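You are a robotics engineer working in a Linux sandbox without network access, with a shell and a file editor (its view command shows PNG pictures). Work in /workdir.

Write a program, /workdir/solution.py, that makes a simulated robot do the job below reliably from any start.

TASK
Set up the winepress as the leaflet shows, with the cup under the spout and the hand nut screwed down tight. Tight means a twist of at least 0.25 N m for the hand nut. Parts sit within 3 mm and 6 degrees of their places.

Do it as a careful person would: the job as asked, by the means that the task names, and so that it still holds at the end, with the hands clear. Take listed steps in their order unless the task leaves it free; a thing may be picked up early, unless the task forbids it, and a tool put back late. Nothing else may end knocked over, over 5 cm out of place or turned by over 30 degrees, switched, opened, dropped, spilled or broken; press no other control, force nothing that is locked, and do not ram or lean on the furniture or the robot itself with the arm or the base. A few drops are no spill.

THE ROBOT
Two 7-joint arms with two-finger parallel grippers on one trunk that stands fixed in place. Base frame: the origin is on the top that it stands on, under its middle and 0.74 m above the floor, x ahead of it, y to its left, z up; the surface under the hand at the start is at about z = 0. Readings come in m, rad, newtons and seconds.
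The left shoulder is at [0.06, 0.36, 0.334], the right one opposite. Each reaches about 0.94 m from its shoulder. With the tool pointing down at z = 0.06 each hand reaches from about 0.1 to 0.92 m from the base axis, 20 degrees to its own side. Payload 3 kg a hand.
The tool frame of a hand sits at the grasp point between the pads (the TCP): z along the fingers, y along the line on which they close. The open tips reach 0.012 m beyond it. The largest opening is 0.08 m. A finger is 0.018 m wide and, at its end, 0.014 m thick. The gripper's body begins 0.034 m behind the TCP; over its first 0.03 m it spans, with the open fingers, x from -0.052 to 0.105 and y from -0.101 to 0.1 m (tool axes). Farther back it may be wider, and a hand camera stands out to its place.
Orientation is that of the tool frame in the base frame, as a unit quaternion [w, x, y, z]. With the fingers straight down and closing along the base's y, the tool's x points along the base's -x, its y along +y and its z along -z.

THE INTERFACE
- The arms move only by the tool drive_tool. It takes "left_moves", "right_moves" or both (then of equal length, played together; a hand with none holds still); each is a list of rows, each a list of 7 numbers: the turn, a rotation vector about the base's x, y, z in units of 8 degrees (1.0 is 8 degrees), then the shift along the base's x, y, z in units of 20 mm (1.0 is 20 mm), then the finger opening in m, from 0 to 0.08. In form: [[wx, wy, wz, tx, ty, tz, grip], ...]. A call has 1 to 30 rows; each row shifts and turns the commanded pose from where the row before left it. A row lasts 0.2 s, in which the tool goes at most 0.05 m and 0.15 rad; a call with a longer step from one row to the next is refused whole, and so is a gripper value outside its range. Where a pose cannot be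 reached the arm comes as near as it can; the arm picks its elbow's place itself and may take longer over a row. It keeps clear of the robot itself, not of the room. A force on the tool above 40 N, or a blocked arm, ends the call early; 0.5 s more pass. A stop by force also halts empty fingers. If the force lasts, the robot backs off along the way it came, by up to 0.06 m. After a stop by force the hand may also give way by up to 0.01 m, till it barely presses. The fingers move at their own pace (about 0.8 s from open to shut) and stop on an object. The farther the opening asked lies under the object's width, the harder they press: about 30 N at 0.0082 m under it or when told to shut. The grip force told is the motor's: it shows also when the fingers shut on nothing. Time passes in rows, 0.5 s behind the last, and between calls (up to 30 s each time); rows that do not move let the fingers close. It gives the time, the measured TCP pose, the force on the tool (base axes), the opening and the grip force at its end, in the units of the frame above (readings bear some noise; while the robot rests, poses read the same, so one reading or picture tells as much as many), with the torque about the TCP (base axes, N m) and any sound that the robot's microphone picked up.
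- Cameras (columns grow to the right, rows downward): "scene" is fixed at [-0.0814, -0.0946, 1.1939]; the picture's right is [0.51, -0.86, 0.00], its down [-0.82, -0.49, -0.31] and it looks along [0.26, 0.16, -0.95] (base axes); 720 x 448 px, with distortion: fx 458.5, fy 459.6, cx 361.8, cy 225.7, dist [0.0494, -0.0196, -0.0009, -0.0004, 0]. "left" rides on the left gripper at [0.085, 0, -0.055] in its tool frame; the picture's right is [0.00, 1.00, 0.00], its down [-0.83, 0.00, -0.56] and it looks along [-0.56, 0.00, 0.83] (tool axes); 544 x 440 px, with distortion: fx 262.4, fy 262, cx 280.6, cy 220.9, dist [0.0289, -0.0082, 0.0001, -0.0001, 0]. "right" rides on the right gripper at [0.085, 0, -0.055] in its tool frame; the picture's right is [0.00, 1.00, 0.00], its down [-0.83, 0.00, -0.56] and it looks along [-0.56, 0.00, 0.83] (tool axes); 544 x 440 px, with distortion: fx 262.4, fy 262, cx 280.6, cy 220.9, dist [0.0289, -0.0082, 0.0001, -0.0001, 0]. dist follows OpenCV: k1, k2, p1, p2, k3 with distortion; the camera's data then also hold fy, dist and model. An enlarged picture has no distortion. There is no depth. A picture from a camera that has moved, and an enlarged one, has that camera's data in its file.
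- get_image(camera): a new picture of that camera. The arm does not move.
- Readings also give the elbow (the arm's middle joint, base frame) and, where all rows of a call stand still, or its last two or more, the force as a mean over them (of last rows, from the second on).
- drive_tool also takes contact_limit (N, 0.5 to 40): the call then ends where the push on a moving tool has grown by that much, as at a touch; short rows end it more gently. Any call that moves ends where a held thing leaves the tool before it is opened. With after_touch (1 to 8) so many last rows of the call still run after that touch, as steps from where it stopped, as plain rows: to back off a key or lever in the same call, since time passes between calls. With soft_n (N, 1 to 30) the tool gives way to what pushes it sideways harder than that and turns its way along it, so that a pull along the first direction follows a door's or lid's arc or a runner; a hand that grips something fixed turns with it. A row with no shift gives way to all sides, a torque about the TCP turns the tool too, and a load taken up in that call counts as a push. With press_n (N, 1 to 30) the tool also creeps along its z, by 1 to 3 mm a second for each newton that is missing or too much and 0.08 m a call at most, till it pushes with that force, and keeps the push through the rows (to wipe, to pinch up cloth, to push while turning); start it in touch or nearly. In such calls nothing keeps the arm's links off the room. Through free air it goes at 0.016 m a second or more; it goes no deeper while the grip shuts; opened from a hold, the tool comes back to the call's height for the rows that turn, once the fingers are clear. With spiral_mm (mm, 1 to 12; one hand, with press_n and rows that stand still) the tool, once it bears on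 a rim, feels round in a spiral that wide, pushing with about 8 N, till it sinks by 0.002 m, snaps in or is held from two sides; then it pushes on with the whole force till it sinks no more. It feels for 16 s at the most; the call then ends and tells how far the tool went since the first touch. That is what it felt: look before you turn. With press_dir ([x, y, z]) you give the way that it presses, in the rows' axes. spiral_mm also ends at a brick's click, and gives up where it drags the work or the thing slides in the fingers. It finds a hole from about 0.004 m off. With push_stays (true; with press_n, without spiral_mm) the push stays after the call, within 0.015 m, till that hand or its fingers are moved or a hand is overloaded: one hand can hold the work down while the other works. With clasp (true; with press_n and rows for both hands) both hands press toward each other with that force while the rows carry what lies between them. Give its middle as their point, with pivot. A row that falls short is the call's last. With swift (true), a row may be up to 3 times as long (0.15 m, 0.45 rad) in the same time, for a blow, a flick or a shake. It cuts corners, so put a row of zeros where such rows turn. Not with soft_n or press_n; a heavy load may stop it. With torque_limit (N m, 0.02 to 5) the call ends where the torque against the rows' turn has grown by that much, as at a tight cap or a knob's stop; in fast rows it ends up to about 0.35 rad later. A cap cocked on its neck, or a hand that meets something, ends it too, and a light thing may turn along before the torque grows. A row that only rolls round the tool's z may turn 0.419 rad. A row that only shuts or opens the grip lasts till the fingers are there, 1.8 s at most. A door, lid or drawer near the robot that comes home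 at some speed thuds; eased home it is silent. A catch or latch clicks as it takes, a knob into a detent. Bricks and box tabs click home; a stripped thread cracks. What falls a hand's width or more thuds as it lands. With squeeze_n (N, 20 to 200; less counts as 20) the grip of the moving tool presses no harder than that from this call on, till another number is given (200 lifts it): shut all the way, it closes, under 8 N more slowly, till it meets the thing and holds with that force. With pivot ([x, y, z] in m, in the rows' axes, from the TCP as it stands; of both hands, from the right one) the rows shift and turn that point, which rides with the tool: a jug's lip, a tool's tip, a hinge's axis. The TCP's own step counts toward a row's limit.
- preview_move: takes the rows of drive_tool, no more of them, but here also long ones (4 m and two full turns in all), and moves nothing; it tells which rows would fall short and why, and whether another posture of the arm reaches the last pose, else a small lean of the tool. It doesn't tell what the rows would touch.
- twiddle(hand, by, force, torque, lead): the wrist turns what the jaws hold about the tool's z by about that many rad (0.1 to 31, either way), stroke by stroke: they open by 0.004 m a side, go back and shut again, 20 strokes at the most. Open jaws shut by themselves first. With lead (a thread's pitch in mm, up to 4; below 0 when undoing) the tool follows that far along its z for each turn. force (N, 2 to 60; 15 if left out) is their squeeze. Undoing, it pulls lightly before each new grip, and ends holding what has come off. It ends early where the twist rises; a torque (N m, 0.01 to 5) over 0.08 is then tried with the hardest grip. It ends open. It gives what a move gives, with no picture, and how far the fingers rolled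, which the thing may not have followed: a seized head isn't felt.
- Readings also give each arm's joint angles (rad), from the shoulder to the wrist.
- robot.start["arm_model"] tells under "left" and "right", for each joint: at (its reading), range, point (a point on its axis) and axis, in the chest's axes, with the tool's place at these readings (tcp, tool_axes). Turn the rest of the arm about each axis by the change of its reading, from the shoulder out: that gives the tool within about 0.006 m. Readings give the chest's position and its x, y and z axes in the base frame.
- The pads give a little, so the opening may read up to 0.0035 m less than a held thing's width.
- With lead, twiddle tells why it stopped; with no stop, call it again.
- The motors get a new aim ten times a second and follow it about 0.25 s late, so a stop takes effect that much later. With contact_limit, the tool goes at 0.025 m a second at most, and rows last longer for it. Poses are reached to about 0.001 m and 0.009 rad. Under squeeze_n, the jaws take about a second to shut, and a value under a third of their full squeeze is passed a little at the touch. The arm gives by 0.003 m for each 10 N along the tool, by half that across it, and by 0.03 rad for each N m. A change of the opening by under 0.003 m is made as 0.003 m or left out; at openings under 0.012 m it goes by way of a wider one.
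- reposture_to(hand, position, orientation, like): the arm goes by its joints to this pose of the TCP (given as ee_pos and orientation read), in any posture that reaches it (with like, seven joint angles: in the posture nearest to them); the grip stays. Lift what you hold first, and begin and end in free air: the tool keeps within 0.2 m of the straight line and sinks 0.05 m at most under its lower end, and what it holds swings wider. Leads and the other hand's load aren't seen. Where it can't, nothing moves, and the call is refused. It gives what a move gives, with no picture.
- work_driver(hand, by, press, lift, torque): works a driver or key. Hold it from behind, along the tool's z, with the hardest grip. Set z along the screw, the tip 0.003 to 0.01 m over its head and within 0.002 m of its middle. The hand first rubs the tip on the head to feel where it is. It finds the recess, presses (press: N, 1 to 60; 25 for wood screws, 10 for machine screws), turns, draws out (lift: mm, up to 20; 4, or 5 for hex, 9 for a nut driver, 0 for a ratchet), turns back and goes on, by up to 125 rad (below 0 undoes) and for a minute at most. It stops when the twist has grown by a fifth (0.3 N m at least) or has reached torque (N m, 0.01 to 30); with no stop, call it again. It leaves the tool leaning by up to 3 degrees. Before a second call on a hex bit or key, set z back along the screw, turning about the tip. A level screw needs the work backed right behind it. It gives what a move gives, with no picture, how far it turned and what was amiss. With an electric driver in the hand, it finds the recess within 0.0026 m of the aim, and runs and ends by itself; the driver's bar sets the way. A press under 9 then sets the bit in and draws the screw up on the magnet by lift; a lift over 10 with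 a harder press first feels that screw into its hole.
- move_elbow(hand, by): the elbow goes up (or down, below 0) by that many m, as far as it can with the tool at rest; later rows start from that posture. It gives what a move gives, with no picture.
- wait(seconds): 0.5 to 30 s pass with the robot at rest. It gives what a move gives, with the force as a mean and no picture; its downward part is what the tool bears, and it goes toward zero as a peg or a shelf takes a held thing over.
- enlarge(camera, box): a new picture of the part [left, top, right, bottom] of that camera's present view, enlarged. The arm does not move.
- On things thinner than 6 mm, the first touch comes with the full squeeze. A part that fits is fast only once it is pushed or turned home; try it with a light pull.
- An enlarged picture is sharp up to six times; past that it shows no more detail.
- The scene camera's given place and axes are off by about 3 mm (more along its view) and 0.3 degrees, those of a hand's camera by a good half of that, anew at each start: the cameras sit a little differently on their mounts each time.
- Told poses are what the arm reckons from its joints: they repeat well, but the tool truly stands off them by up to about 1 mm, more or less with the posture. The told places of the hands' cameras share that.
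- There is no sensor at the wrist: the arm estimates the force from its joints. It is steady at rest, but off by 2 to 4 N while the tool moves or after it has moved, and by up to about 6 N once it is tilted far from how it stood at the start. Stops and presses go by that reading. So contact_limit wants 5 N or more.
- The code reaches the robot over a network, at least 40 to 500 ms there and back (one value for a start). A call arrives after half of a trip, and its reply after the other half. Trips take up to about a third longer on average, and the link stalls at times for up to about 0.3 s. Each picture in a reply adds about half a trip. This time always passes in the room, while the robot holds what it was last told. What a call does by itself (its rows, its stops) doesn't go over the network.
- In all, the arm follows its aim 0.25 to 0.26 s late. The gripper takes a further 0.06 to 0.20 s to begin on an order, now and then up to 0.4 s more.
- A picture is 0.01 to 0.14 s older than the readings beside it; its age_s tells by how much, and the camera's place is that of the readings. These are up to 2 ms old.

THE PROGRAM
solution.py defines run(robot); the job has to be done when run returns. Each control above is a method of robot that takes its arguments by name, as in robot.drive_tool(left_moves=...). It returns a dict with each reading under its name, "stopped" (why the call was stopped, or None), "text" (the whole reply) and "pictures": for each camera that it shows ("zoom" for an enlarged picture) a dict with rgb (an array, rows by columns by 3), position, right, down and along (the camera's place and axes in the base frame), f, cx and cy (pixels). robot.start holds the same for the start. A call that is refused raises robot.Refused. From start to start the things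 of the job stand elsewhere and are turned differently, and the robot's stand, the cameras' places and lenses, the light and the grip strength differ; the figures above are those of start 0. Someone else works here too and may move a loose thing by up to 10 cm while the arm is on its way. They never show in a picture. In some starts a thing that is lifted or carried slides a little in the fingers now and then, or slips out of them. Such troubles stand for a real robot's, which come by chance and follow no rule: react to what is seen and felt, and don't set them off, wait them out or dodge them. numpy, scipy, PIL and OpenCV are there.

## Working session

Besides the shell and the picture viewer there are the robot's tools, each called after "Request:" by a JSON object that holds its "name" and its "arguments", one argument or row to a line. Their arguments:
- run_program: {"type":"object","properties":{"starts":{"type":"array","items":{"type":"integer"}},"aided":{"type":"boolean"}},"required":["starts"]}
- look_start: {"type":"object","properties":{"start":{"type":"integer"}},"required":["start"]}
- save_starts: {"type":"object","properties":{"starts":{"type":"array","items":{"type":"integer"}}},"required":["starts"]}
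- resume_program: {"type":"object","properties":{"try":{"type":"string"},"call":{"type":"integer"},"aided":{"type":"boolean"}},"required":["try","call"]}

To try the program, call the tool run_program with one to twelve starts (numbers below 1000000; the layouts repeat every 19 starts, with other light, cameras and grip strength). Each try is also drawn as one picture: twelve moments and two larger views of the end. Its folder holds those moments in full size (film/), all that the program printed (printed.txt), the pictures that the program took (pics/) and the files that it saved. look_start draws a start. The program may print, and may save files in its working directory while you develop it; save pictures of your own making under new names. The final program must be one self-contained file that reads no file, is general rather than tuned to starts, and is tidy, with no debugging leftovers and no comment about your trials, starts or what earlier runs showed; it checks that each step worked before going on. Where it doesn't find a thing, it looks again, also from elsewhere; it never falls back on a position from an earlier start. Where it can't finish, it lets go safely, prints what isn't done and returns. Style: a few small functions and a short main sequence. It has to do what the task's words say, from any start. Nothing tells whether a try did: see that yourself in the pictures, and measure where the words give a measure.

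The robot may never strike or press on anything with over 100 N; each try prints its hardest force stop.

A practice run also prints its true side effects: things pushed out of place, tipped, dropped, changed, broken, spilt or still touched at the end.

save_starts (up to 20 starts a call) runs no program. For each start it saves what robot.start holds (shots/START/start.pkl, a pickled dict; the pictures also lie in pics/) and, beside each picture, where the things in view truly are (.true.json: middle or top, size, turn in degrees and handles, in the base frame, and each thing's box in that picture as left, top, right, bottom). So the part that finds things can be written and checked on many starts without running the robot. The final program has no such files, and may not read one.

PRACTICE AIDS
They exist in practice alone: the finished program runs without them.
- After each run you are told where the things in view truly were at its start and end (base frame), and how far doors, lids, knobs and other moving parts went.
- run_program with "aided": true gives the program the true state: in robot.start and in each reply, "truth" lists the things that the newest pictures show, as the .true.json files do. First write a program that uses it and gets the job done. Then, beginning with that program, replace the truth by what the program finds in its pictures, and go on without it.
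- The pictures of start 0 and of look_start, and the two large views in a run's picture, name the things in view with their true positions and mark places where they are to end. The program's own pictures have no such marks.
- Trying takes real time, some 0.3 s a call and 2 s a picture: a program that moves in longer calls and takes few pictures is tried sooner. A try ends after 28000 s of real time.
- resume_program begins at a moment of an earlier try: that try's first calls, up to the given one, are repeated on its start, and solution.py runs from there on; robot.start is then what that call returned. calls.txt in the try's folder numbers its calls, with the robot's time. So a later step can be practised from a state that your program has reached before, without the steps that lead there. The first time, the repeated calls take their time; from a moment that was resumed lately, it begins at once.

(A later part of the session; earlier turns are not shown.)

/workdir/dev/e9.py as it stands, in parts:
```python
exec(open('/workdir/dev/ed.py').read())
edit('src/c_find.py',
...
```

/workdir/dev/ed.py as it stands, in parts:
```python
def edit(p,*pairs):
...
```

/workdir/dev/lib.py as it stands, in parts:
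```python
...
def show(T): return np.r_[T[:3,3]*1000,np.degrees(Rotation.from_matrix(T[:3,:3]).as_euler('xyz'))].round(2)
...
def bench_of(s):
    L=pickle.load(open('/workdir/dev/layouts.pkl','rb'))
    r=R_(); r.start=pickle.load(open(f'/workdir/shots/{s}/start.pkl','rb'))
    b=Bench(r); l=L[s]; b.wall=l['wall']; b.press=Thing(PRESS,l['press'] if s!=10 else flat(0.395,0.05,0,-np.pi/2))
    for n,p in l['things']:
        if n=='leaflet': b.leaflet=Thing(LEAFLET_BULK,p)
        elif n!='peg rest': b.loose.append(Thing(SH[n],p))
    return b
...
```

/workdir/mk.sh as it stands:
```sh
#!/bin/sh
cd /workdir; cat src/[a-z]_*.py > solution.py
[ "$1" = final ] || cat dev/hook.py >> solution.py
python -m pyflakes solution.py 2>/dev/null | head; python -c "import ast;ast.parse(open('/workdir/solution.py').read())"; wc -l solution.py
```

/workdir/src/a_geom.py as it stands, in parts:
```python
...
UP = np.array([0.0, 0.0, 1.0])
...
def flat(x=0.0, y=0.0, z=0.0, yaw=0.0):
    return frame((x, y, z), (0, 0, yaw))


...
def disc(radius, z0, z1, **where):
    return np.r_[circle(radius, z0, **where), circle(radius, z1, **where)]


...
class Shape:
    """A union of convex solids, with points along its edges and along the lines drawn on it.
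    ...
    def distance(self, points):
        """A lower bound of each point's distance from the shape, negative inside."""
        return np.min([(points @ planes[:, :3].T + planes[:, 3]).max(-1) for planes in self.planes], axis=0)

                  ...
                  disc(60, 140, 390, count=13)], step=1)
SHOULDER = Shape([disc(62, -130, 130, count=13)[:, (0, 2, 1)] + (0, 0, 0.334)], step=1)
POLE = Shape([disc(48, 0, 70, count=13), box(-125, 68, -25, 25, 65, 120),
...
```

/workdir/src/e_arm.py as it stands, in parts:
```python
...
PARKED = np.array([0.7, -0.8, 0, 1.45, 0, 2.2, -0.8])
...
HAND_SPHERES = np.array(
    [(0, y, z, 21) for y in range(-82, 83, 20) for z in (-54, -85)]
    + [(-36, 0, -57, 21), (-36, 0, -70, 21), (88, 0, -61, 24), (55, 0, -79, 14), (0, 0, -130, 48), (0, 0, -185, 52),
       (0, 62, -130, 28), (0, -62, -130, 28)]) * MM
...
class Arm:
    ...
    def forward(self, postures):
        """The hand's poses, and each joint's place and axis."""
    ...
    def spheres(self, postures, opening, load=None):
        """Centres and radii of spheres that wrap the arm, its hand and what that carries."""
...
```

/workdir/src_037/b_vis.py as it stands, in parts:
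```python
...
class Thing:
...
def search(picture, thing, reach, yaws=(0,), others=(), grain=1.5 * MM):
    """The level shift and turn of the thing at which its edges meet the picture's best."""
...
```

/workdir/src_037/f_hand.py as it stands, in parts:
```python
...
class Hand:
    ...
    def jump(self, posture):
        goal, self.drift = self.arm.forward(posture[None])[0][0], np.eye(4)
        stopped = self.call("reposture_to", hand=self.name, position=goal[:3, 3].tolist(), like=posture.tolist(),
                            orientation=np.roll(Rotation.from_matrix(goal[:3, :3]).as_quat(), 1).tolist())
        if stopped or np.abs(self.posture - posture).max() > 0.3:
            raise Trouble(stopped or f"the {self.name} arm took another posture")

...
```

Request:
{"name": "run_program", "arguments": {
  "starts": [145,144,146,147]
}}

```text
start 145: the program ran to its end; ended at 1004 s after 453 calls; force stops 0; side effects: none; picture: runs/038_start145/film.png
truly, at the start (base frame, m): half board middle [0.181, 0.273, 0.015], turned 173.0 degrees; notched block middle [0.182, 0.097, 0.013], turned 92.0 degrees; notched block middle [0.239, -0.013, 0.013], turned -106.0 degrees; half board middle [0.359, 0.455, 0.015], turned -84.0 degrees; notched block middle [0.42, -0.269, 0.013], turned 91.0 degrees; notched block middle [0.403, -0.122, 0.013], turned -131.0 degrees; pressure plate middle [0.486, 0.583, 0.011], turned 136.0 degrees; thick washer middle [0.457, 0.395, 0.012], turned -102.0 degrees; enamel cup middle [0.186, -0.142, 0.02], turned 0.0 degrees; leaflet middle [0.673, 0.406, 0.133], turned -94.0 degrees; peg rest middle [0.457, 0.395, 0.007], turned -102.0 degrees
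truly, at the end (base frame, m): half board middle [0.431, 0.15, 0.155], turned -90.0 degrees; notched block middle [0.425, 0.15, 0.185], turned 90.0 degrees; notched block middle [0.395, 0.18, 0.167], turned 0.0 degrees; half board middle [0.36, 0.15, 0.155], turned 90.0 degrees; notched block middle [0.395, 0.119, 0.167], turned -179.0 degrees; notched block middle [0.365, 0.15, 0.185], turned -90.0 degrees; pressure plate middle [0.395, 0.151, 0.208], turned 5.0 degrees; thick washer middle [0.395, 0.15, 0.222], turned -108.0 degrees; enamel cup middle [0.395, 0.003, 0.032], turned -54.0 degrees; hand nut middle [0.395, 0.15, 0.238], turned 122.0 degrees
half boards: reposture_to was refused: it found no way there; nothing moved
half boards: reposture_to was refused: it found no way there; nothing moved
half boards: the half board is no longer where it was
upper blocks: the block slipped in the left hand and fell
upper blocks: the block slipped in the left hand and fell

start 144: the program ran to its end; ended at 706 s after 390 calls; force stops 0; side effects: none; picture: runs/038_start144/film.png
truly, at the start (base frame, m): half board middle [0.111, 0.201, 0.015], turned 86.0 degrees; notched block middle [0.244, -0.047, 0.013], turned 48.0 degrees; notched block middle [0.28, -0.476, 0.013], turned 58.0 degrees; half board middle [0.283, 0.192, 0.015], turned -111.0 degrees; notched block middle [0.335, -0.394, 0.013], turned -3.0 degrees; notched block middle [0.17, -0.161, 0.013], turned 87.0 degrees; pressure plate middle [0.52, 0.166, 0.011], turned -81.0 degrees; thick washer middle [0.407, 0.263, 0.012], turned -94.0 degrees; enamel cup middle [0.374, -0.304, 0.02], turned 61.0 degrees; hand nut middle [0.41, 0.449, 0.012], turned 68.0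 degrees; leaflet middle [0.687, 0.271, 0.133], turned -90.0 degrees
truly, at the end (base frame, m): half board middle [0.359, -0.049, 0.155], turned 90.0 degrees; notched block middle [0.365, -0.05, 0.185], turned 90.0 degrees; notched block middle [0.425, -0.049, 0.185], turned -90.0 degrees; half board middle [0.431, -0.05, 0.155], turned -90.0 degrees; notched block middle [0.395, -0.08, 0.167], turned 0.0 degrees; notched block middle [0.395, -0.02, 0.167], turned 180.0 degrees; pressure plate middle [0.394, -0.05, 0.208], turned -162.0 degrees; thick washer middle [0.395, -0.05, 0.222], turned 115.0 degrees; enamel cup middle [0.394, -0.197, 0.032], turned 37.0 degrees; hand nut middle [0.395, -0.05, 0.238], turned 2.0 degrees

start 146: the program ran to its end; ended at 816 s after 427 calls; force stops 0; side effects: none; picture: runs/038_start146/film.png
truly, at the start (base frame, m): half board middle [0.153, 0.138, 0.015], turned -76.0 degrees; notched block middle [0.603, -0.274, 0.013], turned -17.0 degrees; notched block middle [0.398, -0.419, 0.013], turned 16.0 degrees; half board middle [0.34, 0.289, 0.015], turned -114.0 degrees; notched block middle [0.12, -0.023, 0.013], turned -154.0 degrees; notched block middle [0.271, -0.234, 0.013], turned 106.0 degrees; pressure plate middle [0.568, 0.054, 0.011], turned -94.0 degrees; thick washer middle [0.449, 0.389, 0.012], turned -93.0 degrees; enamel cup middle [0.525, -0.069, 0.02], turned -172.0 degrees; hand nut middle [0.235, 0.316, 0.012], turned 10.0 degrees
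truly, at the end (base frame, m): half board middle [0.38, 0.05, 0.155], turned -90.0 degrees; notched block middle [0.344, 0.08, 0.167], turned 0.0 degrees; notched block middle [0.315, 0.051, 0.185], turned 90.0 degrees; half board middle [0.309, 0.05, 0.155], turned 90.0 degrees; notched block middle [0.375, 0.05, 0.185], turned 90.0 degrees; notched block middle [0.345, 0.02, 0.167], turned 0.0 degrees; pressure plate middle [0.345, 0.05, 0.208], turned -107.0 degrees; thick washer middle [0.345, 0.05, 0.222], turned 114.0 degrees; enamel cup middle [0.345, -0.097, 0.032], turned -145.0 degrees; hand nut middle [0.345, 0.05, 0.238], turned -8.0 degrees
upper blocks: the block slipped in the left hand and fell

start 147: the program ran to its end; ended at 734 s after 374 calls; force stops 0; side effects: none; picture: runs/038_start147/film.png
truly, at the start (base frame, m): half board middle [0.358, 0.483, 0.015], turned 42.0 degrees; notched block middle [0.592, -0.313, 0.013], turned 133.0 degrees; notched block middle [0.367, -0.332, 0.013], turned -68.0 degrees; half board middle [0.324, 0.294, 0.015], turned 84.0 degrees; notched block middle [0.284, -0.306, 0.013], turned -98.0 degrees; notched block middle [0.192, -0.068, 0.013], turned 60.0 degrees; pressure plate middle [0.545, 0.006, 0.011], turned -18.0 degrees; thick washer middle [0.422, 0.231, 0.012], turned -107.0 degrees; enamel cup middle [0.475, -0.258, 0.02], turned -162.0 degrees; hand nut middle [0.167, 0.16, 0.012], turned -71.0 degrees; leaflet middle [0.681, 0.346, 0.133], turned -91.0 degrees
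truly, at the end (base frame, m): half board middle [0.43, 0.05, 0.155], turned -91.0 degrees; notched block middle [0.365, 0.05, 0.185], turned -90.0 degrees; notched block middle [0.395, 0.02, 0.167], turned 0.0 degrees; half board middle [0.361, 0.05, 0.155], turned 90.0 degrees; notched block middle [0.395, 0.079, 0.167], turned 0.0 degrees; notched block middle [0.426, 0.05, 0.185], turned 90.0 degrees; pressure plate middle [0.395, 0.049, 0.208], turned 5.0 degrees; enamel cup middle [0.394, -0.097, 0.032], turned -77.0 degrees; hand nut middle [0.395, 0.05, 0.238], turned 53.0 degrees
```

```bash
cd /workdir && grep -h REFUSED runs/038*/log.txt | cut -c1-260; grep -oh "dq[0-9.]*" runs/038*/log.txt | sort | uniq -c; grep -n "do_step half" -A110 runs/038_start145/log.txt | grep -v "look_at" | sed -e 's/  */ /g' | cut -c1-200 | sed -n 28,100p
```

```text
 131  257.0     REFUSED r reposture_to reposture_to was refused: it found no way there; nothing moved from [ 1.28  0.91  0.    1.35 -0.07  0.67  0.3 ] like [ 1.41  0.79 -0.15  1.74 -0.3   0.11 -2.58] load False
 139  277.0     REFUSED r reposture_to reposture_to was refused: it found no way there; nothing moved from [ 0.94  0.    0.04  1.59 -0.15  1.16 -1.68] like [ 1.41  0.79 -0.15  1.74 -0.3   0.11 -2.56] load False
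     33 dq0.00
    116 dq0.01
     40 dq0.02
     30 dq0.03
     19 dq0.04
     20 dq0.05
     11 dq0.06
      8 dq0.07
      9 dq0.08
      9 dq0.09
      2 dq0.10
      2 dq0.11
      3 dq0.12
      1 dq0.13
      1 dq0.15
      1 dq0.17
      2 dq0.19
      1 dq0.20
      1 dq0.21
      1 dq0.22
      1 dq0.28
186- 110 199.2 fit check_seat HALF_BOARD 0.95 [395.1 149.3 137.9 -0.2 0. 89.8] moved [-0.1 0.1 -1.4] 
187- 110 199.2 > fetch half boards
188- 110 199.2 > shift_part
189- 110 199.2 > pick right 1.97
190- 111 212.1 . l reposture_to dq0.02 [168.2 269. 796.3 168. 11.5 92.8] w17.5 F [-0.1 -0.9 0.9] q [ 0.72 -0.8 -0. 1.45 -0.01 2.2 -0.79] 
191- 112 213.6 . r drive_tool [0. 0. 0.] g38 [ 168.4 -268.9 796.4 -167.9 11.6 -92.9] w37.4 F [-2. -1.8 0.6] q [ 0.71 -0.8 -0. 1.45 -0. 2.2 -0.79] 
192- 113 216.8 . r reposture_to dq0.07 [ 325.4 119.8 559.1 -174.9 9.5 -43.8] w37.4 F [-0.3 0.2 0.4] q [ 0.94 -0.09 0.07 1.62 0.15 1.49 -1.36] 
193- 114 219.0 . r reposture_to dq0.05 [198.2 270.6 97.7 179.9 11.8 -6.7] w37.4 F [0.3 0.8 0.8] q [ 1.27 0.62 0.05 1.81 0.25 0.76 -1.9 ] 
194- 116 220.5 fit straddle HALF_BOARD 0.92 [184.5 307. -0.1 0. -0. 173. ] moved [-0.4 0.5 -0.1] 
195- 118 224.0 . r drive_tool [ -7.4 1.4 -25.9] g38 [190.7 272.7 73.5 180. 12. -6.8] w37.4 F [ 0.4 -0.2 1.6] q [ 1.27 0.67 0.07 1.8 0.25 0.71 -1.89] 
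196- 120 227.5 . r drive_tool [ -9.2 0.8 -44.5] g38 [181.9 273.2 28.6 179.8 12.2 -7.1] w37.4 F [ 0.7 -0.2 1.8] q [ 1.27 0.76 0.09 1.78 0.25 0.64 -1.89] 
197- 121 230.0 . r drive_tool [0. 0. 0.] g0 [181.8 274.3 28.7 179.9 12.2 -7.2] w13.6 F [ 1. -0.7 2.1] q [ 1.27 0.77 0.09 1.77 0.25 0.65 -1.89] 
198- 122 233.6 . r drive_tool [51.7 29.2 5.4] g0 [233.2 303. 33.2 179.8 12.2 -7.1] w13.6 F [ 0.4 0.7 -1. ] q [ 1.24 0.86 0.05 1.57 0.25 0.77 -1.93] 
199- 123 237.3 . r drive_tool [ 0.3 0.6 60.8] g0 [233.3 303.5 93.5 180. 11.9 -7.2] w13.6 F [ 0. 0. -0.7] q [ 1.23 0.74 0.06 1.61 0.22 0.84 -1.9 ] 
203- 124 237.3 load [ 4.3 -33.9 28.7 179.8 -11.9 179.9] 
204- 124 237.3 > set_down right
205- 125 243.8 . r reposture_to dq0.01 [ 289.9 398.3 89. -180. 11.9 -119.8] w13.6 F [-1.5 -0.5 -0.8] q [ 1.29 0.98 -0. 1.23 -0.07 0.72 0.28] 
212- 127 245.3 load [ 4.3 -33.9 28.9 179.8 -12.1 180. ] 
213- 128 249.5 . r drive_tool [ -0.3 -0.4 -39.9] g0 [ 289.7 398.4 49.3 179.9 11.9 -120.3] w13.6 F [-1. -0.8 1.4] q [ 1.29 1.06 -0.01 1.2 -0.07 0.68 0.29] 
214- 129 251.5 . r drive_tool [ -0.1 -0.3 -20.6] g0 [ 290. 398.3 29.1 179.6 12.2 -120.3] w13.6 F [-0.2 1.1 0.9] q [ 1.28 1.1 -0. 1.19 -0.07 0.65 0.29] 
215- 130 252.8 . r drive_tool [0. 0. 0.] g26 [ 290. 398.2 28.7 179.6 12.2 -120.3] w25.5 F [-0.6 0.2 1.5] q [ 1.28 1.1 -0. 1.19 -0.07 0.65 0.29] 
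216- 131 257.0 . r drive_tool [ -7. -13.1 68.4] g26 [ 283. 385.4 97.3 179.6 12.2 -120.3] w25.5 F [-0.4 -0.4 -0.4] q [ 1.28 0.91 0. 1.35 -0.07 0.67 0.3 ] 
217- 131 257.0 > fetch half boards
218- 131 257.0 > pick right 1.96
219- 131 257.0 REFUSED r reposture_to reposture_to was refused: it found no way there; nothing moved from [ 1.28 0.91 0. 1.35 -0.07 0.67 0.3 ] like [ 1.41 0.79 -0.15 1.74 -0.3 0.11 -2.58] load False
220- 131 257.0 ! pick reposture_to was refused: it found no way there; nothing moved
221- 131 257.0 ! fetch reposture_to was refused: it found no way there; nothing moved
222- 131 257.0 > recover
223- 132 260.4 . r reposture_to dq0.03 [ 398.5 145.5 592.3 -174.3 13.3 -108.2] w25.5 F [-0.3 -1.3 0.7] q [ 0.96 0.06 0.04 1.4 -0.04 1.44 -0.25] 
224- 133 263.6 . r reposture_to dq0.01 [ 168.7 -269.3 796.3 -168. 11.5 -92.8] w25.5 F [-1.5 -0.7 0.1] q [ 0.71 -0.8 -0. 1.45 -0. 2.2 -0.8 ] 
225- 134 267.1 . l reposture_to dq0.01 [ 328.8 399.3 406.3 -180. -34.1 179.9] w17.5 F [1. 1.5 0.4] q [-0.13 -0.5 0.03 2.34 -0.05 1.89 -0.11] 
226- 135 268.5 > scan left
227- 137 268.5 fit book HALF_BOARD 0.75 [319.3 381.8 -0.1 0. 0. 59.7] moved [-0.9 -0.4 -0.1] 
228- 137 268.5 fit book HALF_BOARD 0.95 [319.6 381.8 -4.6 0. 0. 59.7] moved [ 0.2 -0.1 -4.6] 
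229- 137 268.5 > fetch half boards
230- 137 268.5 > pick right 0.96
231- 138 274.4 . l reposture_to dq0.01 [167.3 269.3 795.6 167.9 11.6 92.7] w17.5 F [ 0.8 -1.5 1.8] q [ 0.71 -0.8 0. 1.45 -0. 2.2 -0.8 ] 
232- 139 277.0 . r reposture_to dq0.12 [ 429.4 149.4 568.3 -158.8 -11. -27.7] w25.5 F [-1.3 -1.8 1.3] q [ 0.94 0. 0.04 1.59 -0.15 1.16 -1.68] 
233- 139 277.0 REFUSED r reposture_to reposture_to was refused: it found no way there; nothing moved from [ 0.94 0. 0.04 1.59 -0.15 1.16 -1.68] like [ 1.41 0.79 -0.15 1.74 -0.3 0.11 -2.56] load False
234- 139 277.0 ! pick reposture_to was refused: it found no way there; nothing moved
235- 139 277.0 ! fetch reposture_to was refused: it found no way there; nothing moved
236- 139 277.0 > recover
237- 140 280.1 . r reposture_to dq0.00 [ 168.2 -269.1 796.5 -167.7 11.8 -93. ] w25.5 F [ 0. -0.6 0.3] q [ 0.7 -0.8 0. 1.45 -0. 2.2 -0.8 ] 
238- 141 282.8 . l reposture_to dq0.01 [ 318.9 423.1 406.4 -179.9 -34.2 -139.9] w17.5 F [-0.8 -1.1 2. ] q [-0.25 -0.55 -0.12 2.38 0.15 1.86 0.37] 
239- 142 284.2 > scan left
240- 144 284.2 fit book HALF_BOARD 0.75 [319. 382.2 -0.1 0. 0. 59.7] moved [ 0.2 -0.1 -0.1] 
241- 144 284.2 fit book HALF_BOARD 0.94 [319.2 382.2 -4.6 0. -0. 59.8] moved [ 0.3 -0.1 -4.6] 
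242- 144 284.2 > fetch half boards
243- 144 284.2 > pick left 1.08
244- 145 291.4 . l reposture_to dq0.02 [ 315.8 442.1 90.3 180. -30.1 -120.3] w17.5 F [ 0.5 -0.3 1.2] q [-0.27 -0.01 -0.17 2.83 0.4 0.81 0.25] 
245- 146 292.7 . l drive_tool [0. 0. 0.] g38 [ 315.8 441.9 90.3 -180. -30.1 -120.4] w37.4 F [ 0.5 -0.3 1.3] q [-0.27 -0.01 -0.17 2.83 0.4 0.81 0.25] 
246- 148 294.2 fit straddle HALF_BOARD 0.12 [305.7 385.8 -0. 0. -0. 64.2] moved [-0.4 1.2 -0. ] 
247- 148 294.2 fit straddle HALF_BOARD 0.14 [305.1 384.3 -2.1 0. -0. 64.2] moved [-0.5 -1.5 -2.1] 
248- 148 294.2 fit straddle HALF_BOARD 0.14 [304.8 383.9 -1. 0.2 2.2 63.9] moved [-0.5 -1.2 -0.9] 
249- 148 294.2 fit straddle HALF_BOARD 0.12 [303.7 391.6 1.3 17.2 -7. 65.2] moved [ 0.9 -0. 0. ] 
250- 148 294.2 fit straddle HALF_BOARD 0.15 [299. 381.3 14.6 9.4 17.7 62.3] moved [-2.6 0.5 -2.7] 
251- 148 294.2 fit straddle HALF_BOARD 0.16 [302.4 381.9 20.9 -5. 22. 61.6] moved [-2.9 2. 1.9] 
```

```bash
cd /workdir && export OMP_NUM_THREADS=1 OPENBLAS_NUM_THREADS=1 && grep -h REFUSED runs/03[5-8]*/log.txt | grep like | sed -e 's/  */ /g' | cut -c1-220; cat > dev/t67.py <<'E'
exec(open('/workdir/dev/lib.py').read())
import re
b=bench_of(0); arms={'l':b.hands[0].arm,'r':b.hands[1].arm}
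def selfroom(a,Q):
    c,r=a.spheres(Q,0.08); nh=len(HAND_SPHERES)+8
    H=[i for i in range(nh) if i not in (22,23,24,25)]
    F=list(range(nh+5,nh+5+5))
    d=np.linalg.norm(c[:,H,None]-c[:,None,F],axis=-1)-r[H][:,None]-r[F]
    return d.min((1,2))
ok={'l':[],'r':[]}
for f in glob.glob('/workdir/runs/0[23]*/log.txt'):
    for l in open(f):
        m=re.search(r'\. ([lr]) (\w+) .* q \[([^\]]*)\]',l)
        if m: ok[m[1]].append([float(x) for x in m[3].split()])
for k in ok:
    Q=np.array(ok[k]); d=selfroom(arms[k],Q); i=np.argsort(d)[:8]
    print(k,len(Q),np.percentile(d*1000,[0,0.1,1,5,50]).round()); print(np.c_[d[i]*1000,Q[i]].round(2))
    print('min q6',np.sort(Q[:,5])[[0,5,20,100]])
for f in glob.glob('/workdir/runs/03*/log.txt'):
    for l in open(f):
        m=re.search(r'REFUSED ([lr]) .*from \[([^\]]*)\] like \[([^\]]*)\]',l)
        if m:
            a,q=(np.array([float(x) for x in m[i].split()]) for i in (2,3))
            print(f[14:26],m[1],q,(selfroom(arms[m[1]],np.linspace(a,q,9))*1000).round())
E
python dev/t67.py
```

```text
 131 257.0 REFUSED r reposture_to reposture_to was refused: it found no way there; nothing moved from [ 1.28 0.91 0. 1.35 -0.07 0.67 0.3 ] like [ 1.41 0.79 -0.15 1.74 -0.3 0.11 -2.58] load False
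 139 277.0 REFUSED r reposture_to reposture_to was refused: it found no way there; nothing moved from [ 0.94 0. 0.04 1.59 -0.15 1.16 -1.68] like [ 1.41 0.79 -0.15 1.74 -0.3 0.11 -2.56] load False
l 13008 [ 46.  56.  56.  56. 121.]
[[46.01  0.17  0.04 -0.03  0.86 -0.27  2.32 -1.03]
 [48.29  0.9   0.65 -0.24  0.68 -0.53  2.29 -1.12]
 [55.63  0.13 -0.03 -0.01  0.99 -0.09  2.26 -0.71]
 [55.73 -0.32 -0.8   0.    1.45  0.01  2.21 -0.81]
 [55.73 -0.31 -0.8   0.    1.45  0.01  2.21 -0.81]
 [55.73 -0.31 -0.8   0.    1.44  0.01  2.21 -0.81]
 [55.73 -0.31 -0.79  0.    1.44  0.01  2.21 -0.81]
 [55.73 -0.31 -0.79  0.    1.44  0.01  2.21 -0.81]]
min q6 [-0.24 -0.21 -0.12  0.1 ]
r 9748 [ 56.  58.  59.  59. 121.]
[[56.15  0.4  -0.8  -0.    1.45 -0.01  2.2  -1.04]
 [56.16  0.4  -0.8  -0.    1.45 -0.    2.2  -1.03]
 [56.16  0.41 -0.8  -0.    1.45 -0.    2.2  -1.03]
 [56.21  1.33 -1.36  0.11  2.69 -0.37  2.21 -0.93]
 [56.34  1.33 -1.36  0.1   2.7  -0.37  2.21 -0.92]
 [57.3   0.52 -1.08  0.05  2.07 -0.18  2.21 -0.86]
 [57.92  0.51 -1.08  0.05  2.07 -0.18  2.2  -0.86]
 [58.37 -0.31 -0.8   0.    1.44  0.01  2.21 -0.81]]
min q6 [-0.34 -0.19 -0.09  0.1 ]
038_start145 r [ 1.41  0.79 -0.15  1.74 -0.3   0.11 -2.58] [143. 150. 136. 129. 130. 138. 151. 159. 158.]
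038_start145 r [ 1.41  0.79 -0.15  1.74 -0.3   0.11 -2.56] [124. 133. 142. 151. 158. 160. 160. 159. 158.]
```

```bash
cd /workdir && sed -n 251,300p runs/038_start145/log.txt | grep -v "look_at" | sed -e 's/  */ /g' | cut -c1-180 | head -40; grep -h "dq0.[12][0-9]" runs/038*/log.txt | sed -e 's/  */ /g' | cut -c1-170
```

```text
 148 294.2 fit straddle HALF_BOARD 0.16 [302.4 381.9 20.9 -5. 22. 61.6] moved [-2.9 2. 1.9] 
 148 294.2 fit straddle HALF_BOARD 0.16 [306.6 387.1 12.2 -6.4 1.6 64.1] moved [-1.1 2.3 -0.9] 
 148 294.2 fit straddle HALF_BOARD 0.15 [307.5 390.8 19.1 -6.9 -22.6 66.9] moved [-3.2 0.3 0.3] 
 148 294.2 fit straddle HALF_BOARD 0.11 [304.1 391.8 16.7 8.3 -19.2 66.4] moved [-4.4 -2.4 -1.5] 
 148 294.2 ! pick the half board is no longer where it was
 148 294.2 ! fetch the half board is no longer where it was
 148 294.2 > recover
 149 298.0 . l reposture_to dq0.02 [ 318.9 423.9 406.5 -179.5 -33.8 -140.1] w37.4 F [-0.7 -1.2 -0.7] q [-0.24 -0.55 -0.13 2.39 0.15 1.85 0.37] 
 150 299.5 > scan left
 152 299.5 fit book HALF_BOARD 0.75 [343.7 465.7 -0.1 0. 0. 64.3] moved [-0.1 0.6 -0.1] 
 152 299.5 fit book HALF_BOARD 0.94 [344.1 466.4 -5. 0. -0. 64.2] moved [ 0.5 0.7 -5. ] 
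 152 299.5 > fetch half boards
 152 299.5 > pick right 1.62
 153 306.7 . l reposture_to dq0.01 [167.9 268.8 795.5 167.8 11.8 92.5] w37.4 F [-1.1 -1.8 -0.1] q [ 0.71 -0.81 -0. 1.46 0. 2.19 -0.8 ] 
 154 310.2 . r reposture_to dq0.03 [ 460.6 161.9 597.3 -162.1 -25.9 -30.1] w25.5 F [-0.8 -2.9 0.3] q [ 0.85 0.15 0.21 1.33 -0.48 1.34 -1.6 ] 
 155 312.9 . r reposture_to dq0.01 [292.2 435.8 90.7 179.9 -29.9 64.5] w25.5 F [-1.2 -2.7 2.2] q [ 0.95 1.11 0.47 1.22 -0.95 0.48 -2.42] 
 156 314.2 . r drive_tool [0. 0. 0.] g38 [292.4 435.6 90.7 179.9 -30. 64.3] w37.8 F [-1.1 -2.5 2. ] q [ 0.95 1.11 0.47 1.22 -0.95 0.48 -2.42] 
 158 315.6 fit straddle HALF_BOARD 0.74 [342.9 465.8 -0.3 0. -0. 64.3] moved [-1. 0.2 -0.3] 
 158 315.6 fit straddle HALF_BOARD 0.95 [343. 465.7 -1.7 0. -0. 64.2] moved [ 0.2 -0.1 -1.7] 
 160 319.1 . r drive_tool [ 4.8 10.8 -22.2] g38 [ 296.4 446.2 69.4 -179.9 -29.9 64.2] w37.8 F [-1.6 -2.7 1.2] q [ 0.98 1.19 0.46 1.12 -0.94 0.49 -2.45] 
 162 323.1 . r drive_tool [ 10.2 21. -39.3] g38 [ 306.5 468.3 30.5 -179.7 -29.8 64.2] w37.8 F [-0.4 -2.7 2.1] q [ 1.01 1.44 0.58 0.79 -1. 0.58 -2.56] 
 163 324.6 . r drive_tool [0. 0. 0.] g0 [ 307. 467.8 29.4 -179.9 -29.9 64.2] w13.6 F [-2.2 -3.3 3.2] q [ 1.01 1.44 0.58 0.79 -1. 0.58 -2.56] 
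 164 328.3 . r drive_tool [-0.4 -0.6 60.7] g0 [306.5 467. 90.5 179.8 -30.1 64.4] w13.6 F [-1.1 -2.5 -0.8] q [ 0.96 1.28 0.59 0.95 -1. 0.61 -2.52] 
 165 328.3 load [ -3. 33.4 33.1 179.8 -30. -0.1] 
 165 328.3 > place half boards right 0.99
 166 332.1 . r reposture_to dq0.01 [422.3 334.7 231.5 177.6 -19.1 -11.2] w13.6 F [-0.9 0.2 -0.3] q [ 0.98 0.92 0.34 0.98 -0.63 1.31 -1.57] 
 167 334.6 . r reposture_to dq0.01 [ 448.2 163.7 294.6 -179.9 -30. -89.9] w13.6 F [ 0.7 2.3 -0.7] q [ 0.99 0.69 0.05 1.12 -0.3 1.78 -0.53] 
 169 336.1 load [ -3. 33.4 33.1 179.8 -30.1 -0.1] 
 171 342.2 . r drive_tool [ 0.2 -0.4 -91.3] g0 [ 448.2 163.6 204.6 -179.9 -30.3 -90.2] w13.6 F [ 1.3 1.6 -1.1] q [ 0.98 0.75 0.06 1.25 -0.3 1.6 -0.47] 
 172 342.2 load [ -3. 33.5 33.1 179.6 -30.2 -0.1] 
 174 345.4 . r drive_tool [-19.5 0.3 -2.5] g0 [ 428.7 164.1 202.3 -179.1 -30.1 -90.7] w13.6 F [ 0.7 0.1 -1.5] q [ 0.99 0.71 0.07 1.33 -0.3 1.57 -0.43] 
 175 345.4 load [ -3. 33.6 33.1 179.5 -30.4 -0.2] 
 177 349.4 . r drive_tool [ 0. 0.2 -33.6] g0 [ 428.7 164.2 169.4 -180. -30.3 -90.3] w13.6 F [1.2 1.2 3.9] q [ 0.99 0.75 0.07 1.34 -0.3 1.52 -0.43] 
 178 351.2 . r drive_tool [0. 0. 0.] g18 [ 428.5 164.5 169.1 -179.6 -30.1 -90.5] w17.8 F [-0.7 0.6 3.2] q [ 0.99 0.75 0.07 1.35 -0.31 1.51 -0.42] 
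 179 355.3 . r drive_tool [-0.2 35.1 60.5] g18 [ 428.8 199.2 228.6 -179.4 -30.1 -90.5] w17.5 F [ 0.7 1.4 -0.9] q [ 1.02 0.83 0.07 1.06 -0.3 1.72 -0.45] 
 181 355.3 fit check_seat HALF_BOARD 0.94 [396.3 150.4 138.8 -0.1 -0. -90. ] moved [ 0.3 0.1 -1.1] 
 8 18.2 . l reposture_to dq0.22 [ 427.7 -106. 351.3 -179.9 -8.2 -60. ] w80.0 F [1.1 1.2 1. ] q [ 0.68 0.05 0.23 1.99 0.01 0.96 -3.29] 
 14 27.5 . l reposture_to dq0.11 [ 371.7 -22.7 302. -179.7 -24.4 129.6] w80.0 F [-2.4 -2.7 -1.5] q [ 0.75 0.13 0.14 1.94 -0.01 1.5 0.02] 
 167 243.8 . l reposture_to dq0.11 [ 438.2 -20. 298.9 -180. -0.1 179.7] w19.4 F [-4.1 0.3 -1. ] q [ 0.9 0. -0.11 2.15 0. 0.99 0.78] 
 294 410.2 . l reposture_to dq0.17 [ 484.6 41.3 305.8 -179.9 0. 150.7] w35.7 F [-1.1 -0.6 -4.1] q [ 0.48 -0.02 0.16 2.17 0.01 1. 0.13] 
 295 411.6 . l reposture_to dq0.28 [395.4 -51.3 305.3 179.9 0.2 110.2] w35.7 F [-0.5 0.3 -2.4] q [ 0.6 -0.03 0.28 2.17 0.01 0.99 -0.34] 
 13 30.1 . l reposture_to dq0.12 [ 455.3 198.5 345.4 179.7 -44.9 -139.8] w80.1 F [-0.8 0.2 1. ] q [ 0.27 -0.06 -0.14 2.14 0.54 1.64 0.71] 
 139 277.0 . r reposture_to dq0.12 [ 429.4 149.4 568.3 -158.8 -11. -27.7] w25.5 F [-1.3 -1.8 1.3] q [ 0.94 0. 0.04 1.59 -0.15 1.16 -1.68] 
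 367 682.3 . l reposture_to dq0.21 [ 544. 268.5 226. -178.7 -0.5 -7. ] w35.0 F [ 0.3 -2. -0.4] q [-0.06 -0.02 0.25 2.39 -0.03 0.76 -3.05] 
 26 44.2 . r reposture_to dq0.10 [ 322.6 23.8 304.5 -180. -24.2 -128.6] w79.9 F [0.4 0.3 0.9] q [0.86 0.04 0.1 2.05 0.02 1.48 0.06] 
 27 46.3 . r reposture_to dq0.20 [ 406.4 -3.3 345.2 -179.8 -44.9 139.8] w79.9 F [-0.5 0.7 0.6] q [ 0.62 -0.02 -0.08 2.13 0.74 1.41 0.97] 
 94 149.8 . l reposture_to dq0.10 [ 357.5 335.2 91. 179.9 -30. -113.7] w38.1 F [ 2.5 -1.4 -2. ] q [ 0.35 -0. -0.42 2.83 0.73 0.72 0.43] 
 105 167.6 . l reposture_to dq0.12 [ 290.3 35.6 295.9 -179.6 -30.2 89.8] w13.5 F [ 3. 0.3 -2.7] q [ 0.82 -0.13 0.24 2.28 -0.22 1.46 -0.44] 
 140 218.6 . r reposture_to dq0.15 [391.5 78.8 329.7 179.7 -0.3 -97.9] w13.5 F [ 1.4 -0.4 -0.4] q [ 1.06 0.02 -0.14 2.06 0. 1.08 -0.51] 
 349 533.9 . l reposture_to dq0.19 [481. 194.7 192.7 178.2 -11. 166.6] w47.8 F [ 1.4 -0.2 0.2] q [ 0.55 0.03 -0.17 2.4 0. 0.91 0.14] 
 20 34.4 . l reposture_to dq0.13 [ 457.6 98.3 345.7 180. -45. -140. ] w80.0 F [-1.1 1.2 -0.8] q [ 0.45 0.01 -0.13 2.08 0.65 1.55 0.84] 
 252 383.2 . l reposture_to dq0.19 [425.2 15.8 294.6 179.9 -20.2 89.9] w19.3 F [0. 0.4 0. ] q [ 0.94 0.05 -0.1 2.07 -0.24 1.29 -0.64] 
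```

```bash
cd /workdir && export OMP_NUM_THREADS=1 OPENBLAS_NUM_THREADS=1 && cat > dev/t68.py <<'E'
exec(open('/workdir/dev/lib.py').read())
b=bench_of(12); L,R=(h.arm for h in b.hands)
def seg(p,a,c):
    t=np.clip(((p-a)@(c-a))/((c-a)@(c-a)),0,1); return np.linalg.norm(p-a-t[:,None]*(c-a),axis=1)
def rep(name,q,q1):
    q=np.array(q); P=PARKED.copy(); P[0]=q1
    c,r=R.spheres(q[None],0.04); c=c[0]
    sh=Thing(SHOULDER,flat(*L.points[0,:2],0,L.side*q1)); d=sh.distance(c)-r
    ax=seg(c,np.array([0.06,0.36,0]),np.array([0.06,0.36,0.334]))-r
    _,pts,_=L.forward(P[None]); up=seg(c,pts[0,1],pts[0,2])-r
    print(name,show(R.forward(q[None])[0][0]).round(),'shoulder %.0f@%d axis %.0f@%d upper %.0f@%d'%(d.min()*1000,d.argmin(),ax.min()*1000,ax.argmin(),up.min()*1000,up.argmin()), 'wrist',(R.forward(q[None])[1][0,[5,6]]*1000).round().tolist())
rep('refused',[1.41,0.79,-0.15,1.74,-0.3,0.11,-2.58],0.7)
rep('ok     ',[1.27,0.77,0.09,1.77,0.25,0.65,-1.89],0.7)
rep('ok     ',[1.27,0.62,0.05,1.81,0.25,0.76,-1.9],0.7)
rep('ok     ',[0.95,1.11,0.47,1.22,-0.95,0.48,-2.42],0.7)
rep('ok old ',[0.67,0.8,0.67,1.76,-0.12,0.81,1.41],-0.3)
rep('lim old',[0.25,1.5,1.34,1.69,-1.16,1.18,1.93],-0.3)
E
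python dev/t68.py
```

```text
refused [263. 358.  94. 180. -30.  61.] shoulder 74@35 axis 89@1 upper 136@35 wrist [[221.0, 188.0, 235.0], [238.0, 314.0, 180.0]]
ok      [179. 274.  26. 180.  12.  -7.] shoulder 35@44 axis 90@44 upper 112@44 wrist [[186.0, 191.0, 235.0], [200.0, 273.0, 124.0]]
ok      [200. 269.  98. 180.  12.  -7.] shoulder 30@44 axis 102@44 upper 103@44 wrist [[204.0, 185.0, 307.0], [220.0, 267.0, 196.0]]
ok      [ 294.  436.   90. -180.  -30.   64.] shoulder 55@35 axis 122@44 upper 149@35 wrist [[277.0, 266.0, 236.0], [273.0, 391.0, 177.0]]
ok old  [ 209.  271.   96. -180.  -22.  173.] shoulder 5@44 axis 98@20 upper 152@44 wrist [[263.0, 177.0, 293.0], [246.0, 267.0, 189.0]]
lim old [ 199.  270.   70. -180.  -22.  173.] shoulder 53@44 axis 91@20 upper 185@20 wrist [[294.0, 176.0, 251.0], [235.0, 265.0, 163.0]]
```

```bash
cd /workdir && export OMP_NUM_THREADS=1 OPENBLAS_NUM_THREADS=1 && cat > dev/t69.py <<'E'
exec(open('/workdir/dev/lib.py').read())
import re
b=bench_of(0); arms={'l':b.hands[0].arm,'r':b.hands[1].arm}
ok={'l':[],'r':[]}; src={'l':[],'r':[]}
for f in glob.glob('/workdir/runs/0[123]*/log.txt'):
    for l in open(f):
        m=re.search(r'\. ([lr]) (\w+) .* q \[([^\]]*)\](.*)',l)
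        if m: ok[m[1]].append([float(x) for x in m[3].split()]); src[m[1]].append(f[14:26]+' '+l[:5]+m[2]+m[4][:50])
for k in ok:
    Q=np.array(ok[k]); c,r=arms[k].spheres(Q,0.04); nh=len(HAND_SPHERES)
    for other in 'lr':
        d=np.linalg.norm(c[...,:2]-arms[other].points[0,:2],axis=-1)-r
        d[c[...,2]>0.3]=1
        for nm,idx in (('hand',list(range(nh))),('arm',list(range(nh+9,c.shape[1])))):
            dd=d[:,idx]; m=dd.min(1); print(k,'vs',other,nm)
            seen=set()
            for i in np.argsort(m)[:60]:
                if src[k][i][:12] in seen or m[i]>0.125: continue
                seen.add(src[k][i][:12])
                j=idx[dd[i].argmin()]
                if len(seen)<6: print('    %.0f @%d z%.0f'%(m[i]*1000,j,c[i,j,2]*1000),src[k][i])
E
python dev/t69.py
```

```text
l vs l hand
    113 @20 z119 015_start4/l  413 drive_tool 
    117 @20 z126 022_start107  308 drive_tool 
    118 @20 z125 017_start12/  328 drive_tool 
    118 @20 z125 032_start126  359 drive_tool 
    119 @20 z124 038_start145  389 drive_tool 
l vs l arm
l vs r hand
    100 @1 z221 035_start5/l  374 reposture_to 
    107 @20 z154 035_start3/l 1095 drive_tool 
    110 @1 z171 034_start138  292 drive_tool 
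    111 @23 z206 038_start144  219 reposture_to 
    112 @20 z147 018_start19/  171 drive_tool 
l vs r arm
    80 @44 z234 038_start147  161 drive_tool 
    84 @44 z278 018_start35/  180 drive_tool 
    85 @44 z236 028_start114  212 drive_tool 
    86 @44 z238 018_start19/  169 drive_tool 
    87 @44 z291 022_start111  254 drive_tool 
r vs l hand
    90 @20 z159 032_start126  112 drive_tool 
    93 @20 z183 032_start128  295 drive_tool 
    99 @20 z137 034_start139  134 drive_tool 
    99 @1 z143 022_start101  139 drive_tool 
    99 @1 z144 018_start25/  164 drive_tool 
r vs l arm
    68 @44 z275 038_start145  125 reposture_to 
    90 @44 z295 035_start7/l  133 drive_tool 
    90 @44 z278 035_start3/l  342 drive_tool 
    90 @44 z278 019_start42/  199 drive_tool 
    90 @44 z281 018_start26/  141 drive_tool 
r vs r hand
    100 @20 z156 035_start3/l  802 drive_tool 
    112 @20 z131 015_start2/l  525 drive_tool  stops so far: 1, the hardest at 40 N
    114 @20 z151 013_start2/l  318 drive_tool STOP stopped in row 1 (right hand): the force on 
    114 @20 z131 028_start116  230 drive_tool  head pan, tilt: [0.155, 1.105]
    115 @20 z131 035_start2/l  484 drive_tool 
r vs r arm
```

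```bash
cd /workdir && export OMP_NUM_THREADS=1 OPENBLAS_NUM_THREADS=1 && python - <<'E'
exec(open('/workdir/dev/ed.py').read())
edit('src/a_geom.py',('SHOULDER = Shape([disc(62, -130, 130, count=13)[:, (0, 2, 1)] + (0, 0, 0.334)], step=1)','SHOULDER = Shape([disc(86, 90, 180, count=25), disc(62, -130, 130, count=13)[:, (0, 2, 1)] + 0.334 * UP], step=1)'))
edit('src/f_hand.py',('''        if stopped or np.abs(self.posture - posture).max() > 0.3:
            raise''','''        if stopped or np.ptp(self.arm.forward(np.array([self.posture, posture]))[1], axis=0).max() > 0.05:
            raise'''))
E
cat > dev/t70.py <<'E'
exec(open('/workdir/dev/lib.py').read())
import re
E
VERB=1 python dev/mock.py "[12,11,14,13]" "[0]" v
```

```text
12 0 ok  downs 1 calls 209 t27 cuL2.0 >1.9 haL1.7 >1.2 haR1.5 down haR1.9 >1.2 blL2.0 >1.4 blL2.0 >1.4 blL1.6 >1.9 blL1.6 >1.9 prL2.0 >1.3 waL1.9 >2.0 haL1.0 >2.0
11 0 ok  downs 0 calls 192 t15 cuR1.6 >1.8 haR2.0 >1.2 haR1.8 >0.9 blL2.0 >1.4 blR2.0 >1.2 blL1.6 >1.9 blL1.9 >1.6 prR1.9 >1.3 waR2.0 >2.0 haL2.0 >2.0
14 0 ok  downs 0 calls 190 t15 cuL1.9 >2.0 haL2.0 >1.2 haL1.1 >0.9 blL2.0 >1.4 blR2.0 >1.4 blL1.9 >1.8 blL2.0 >1.9 prR1.2 >1.2 waL1.8 >2.0 haR2.0 >2.0
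13 0 ok  downs 1 calls 210 t21 cuL1.8 >2.0 haL1.4 >1.2 haR2.0 down haR2.0 >1.2 blR2.0 >1.4 blL2.0 >1.4 blR2.0 >1.9 blR1.0 >1.9 prL2.0 >1.2 waL1.9 >2.0 haR1.9 >2.0
```

```bash
cd /workdir && ./mk.sh && python dev/lint.py | head
```

```text
1774 solution.py
unused top-level: ['time']
unused methods: []
unused attrs: set()
long fit 30
long tighten 29
long lines: [(1707, 175), (1725, 139), (1736, 195), (1737, 207), (1748, 240), (1749, 173), (1754, 160), (1763, 171), (1766, 177)]
suspicious: ['# ---- dev hook', 'import pickle, sys, time, traceback', "_S = dict(n=0, t=0, fits=[], log=open('log.txt', 'w'), truth=[], depth=0, bench=None)", "    n = _TN.get(_NAMES[id(t.shape)]); c = [x for x in _S['truth'] if x['name'] == n]", '    return f"truth-est {((x[\'centre\'] - m) * 1000).round(1)} yaw {x[\'yaw\']} tilt {x[\'tilt\']}"', "    if 'truth' in self.readings and control == 'enlarge':", "        t = self.readings['truth']; _S['truth'] = t['things'] if isinstance(t, dict) else t", "        _S['fits'].append(dict(who=who, n=picture.data.get('n'), pose=picture.pose, blockers=[_th(t) for t in picture.blockers], thing=_th(thing), others=[_th(t) for t in others], slack=slack, reach=reach, result=_th(r), truth=_S['truth']))", "    finally: pickle.dump(_S['fits'], open('fits.pkl', 'wb'))"]
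```

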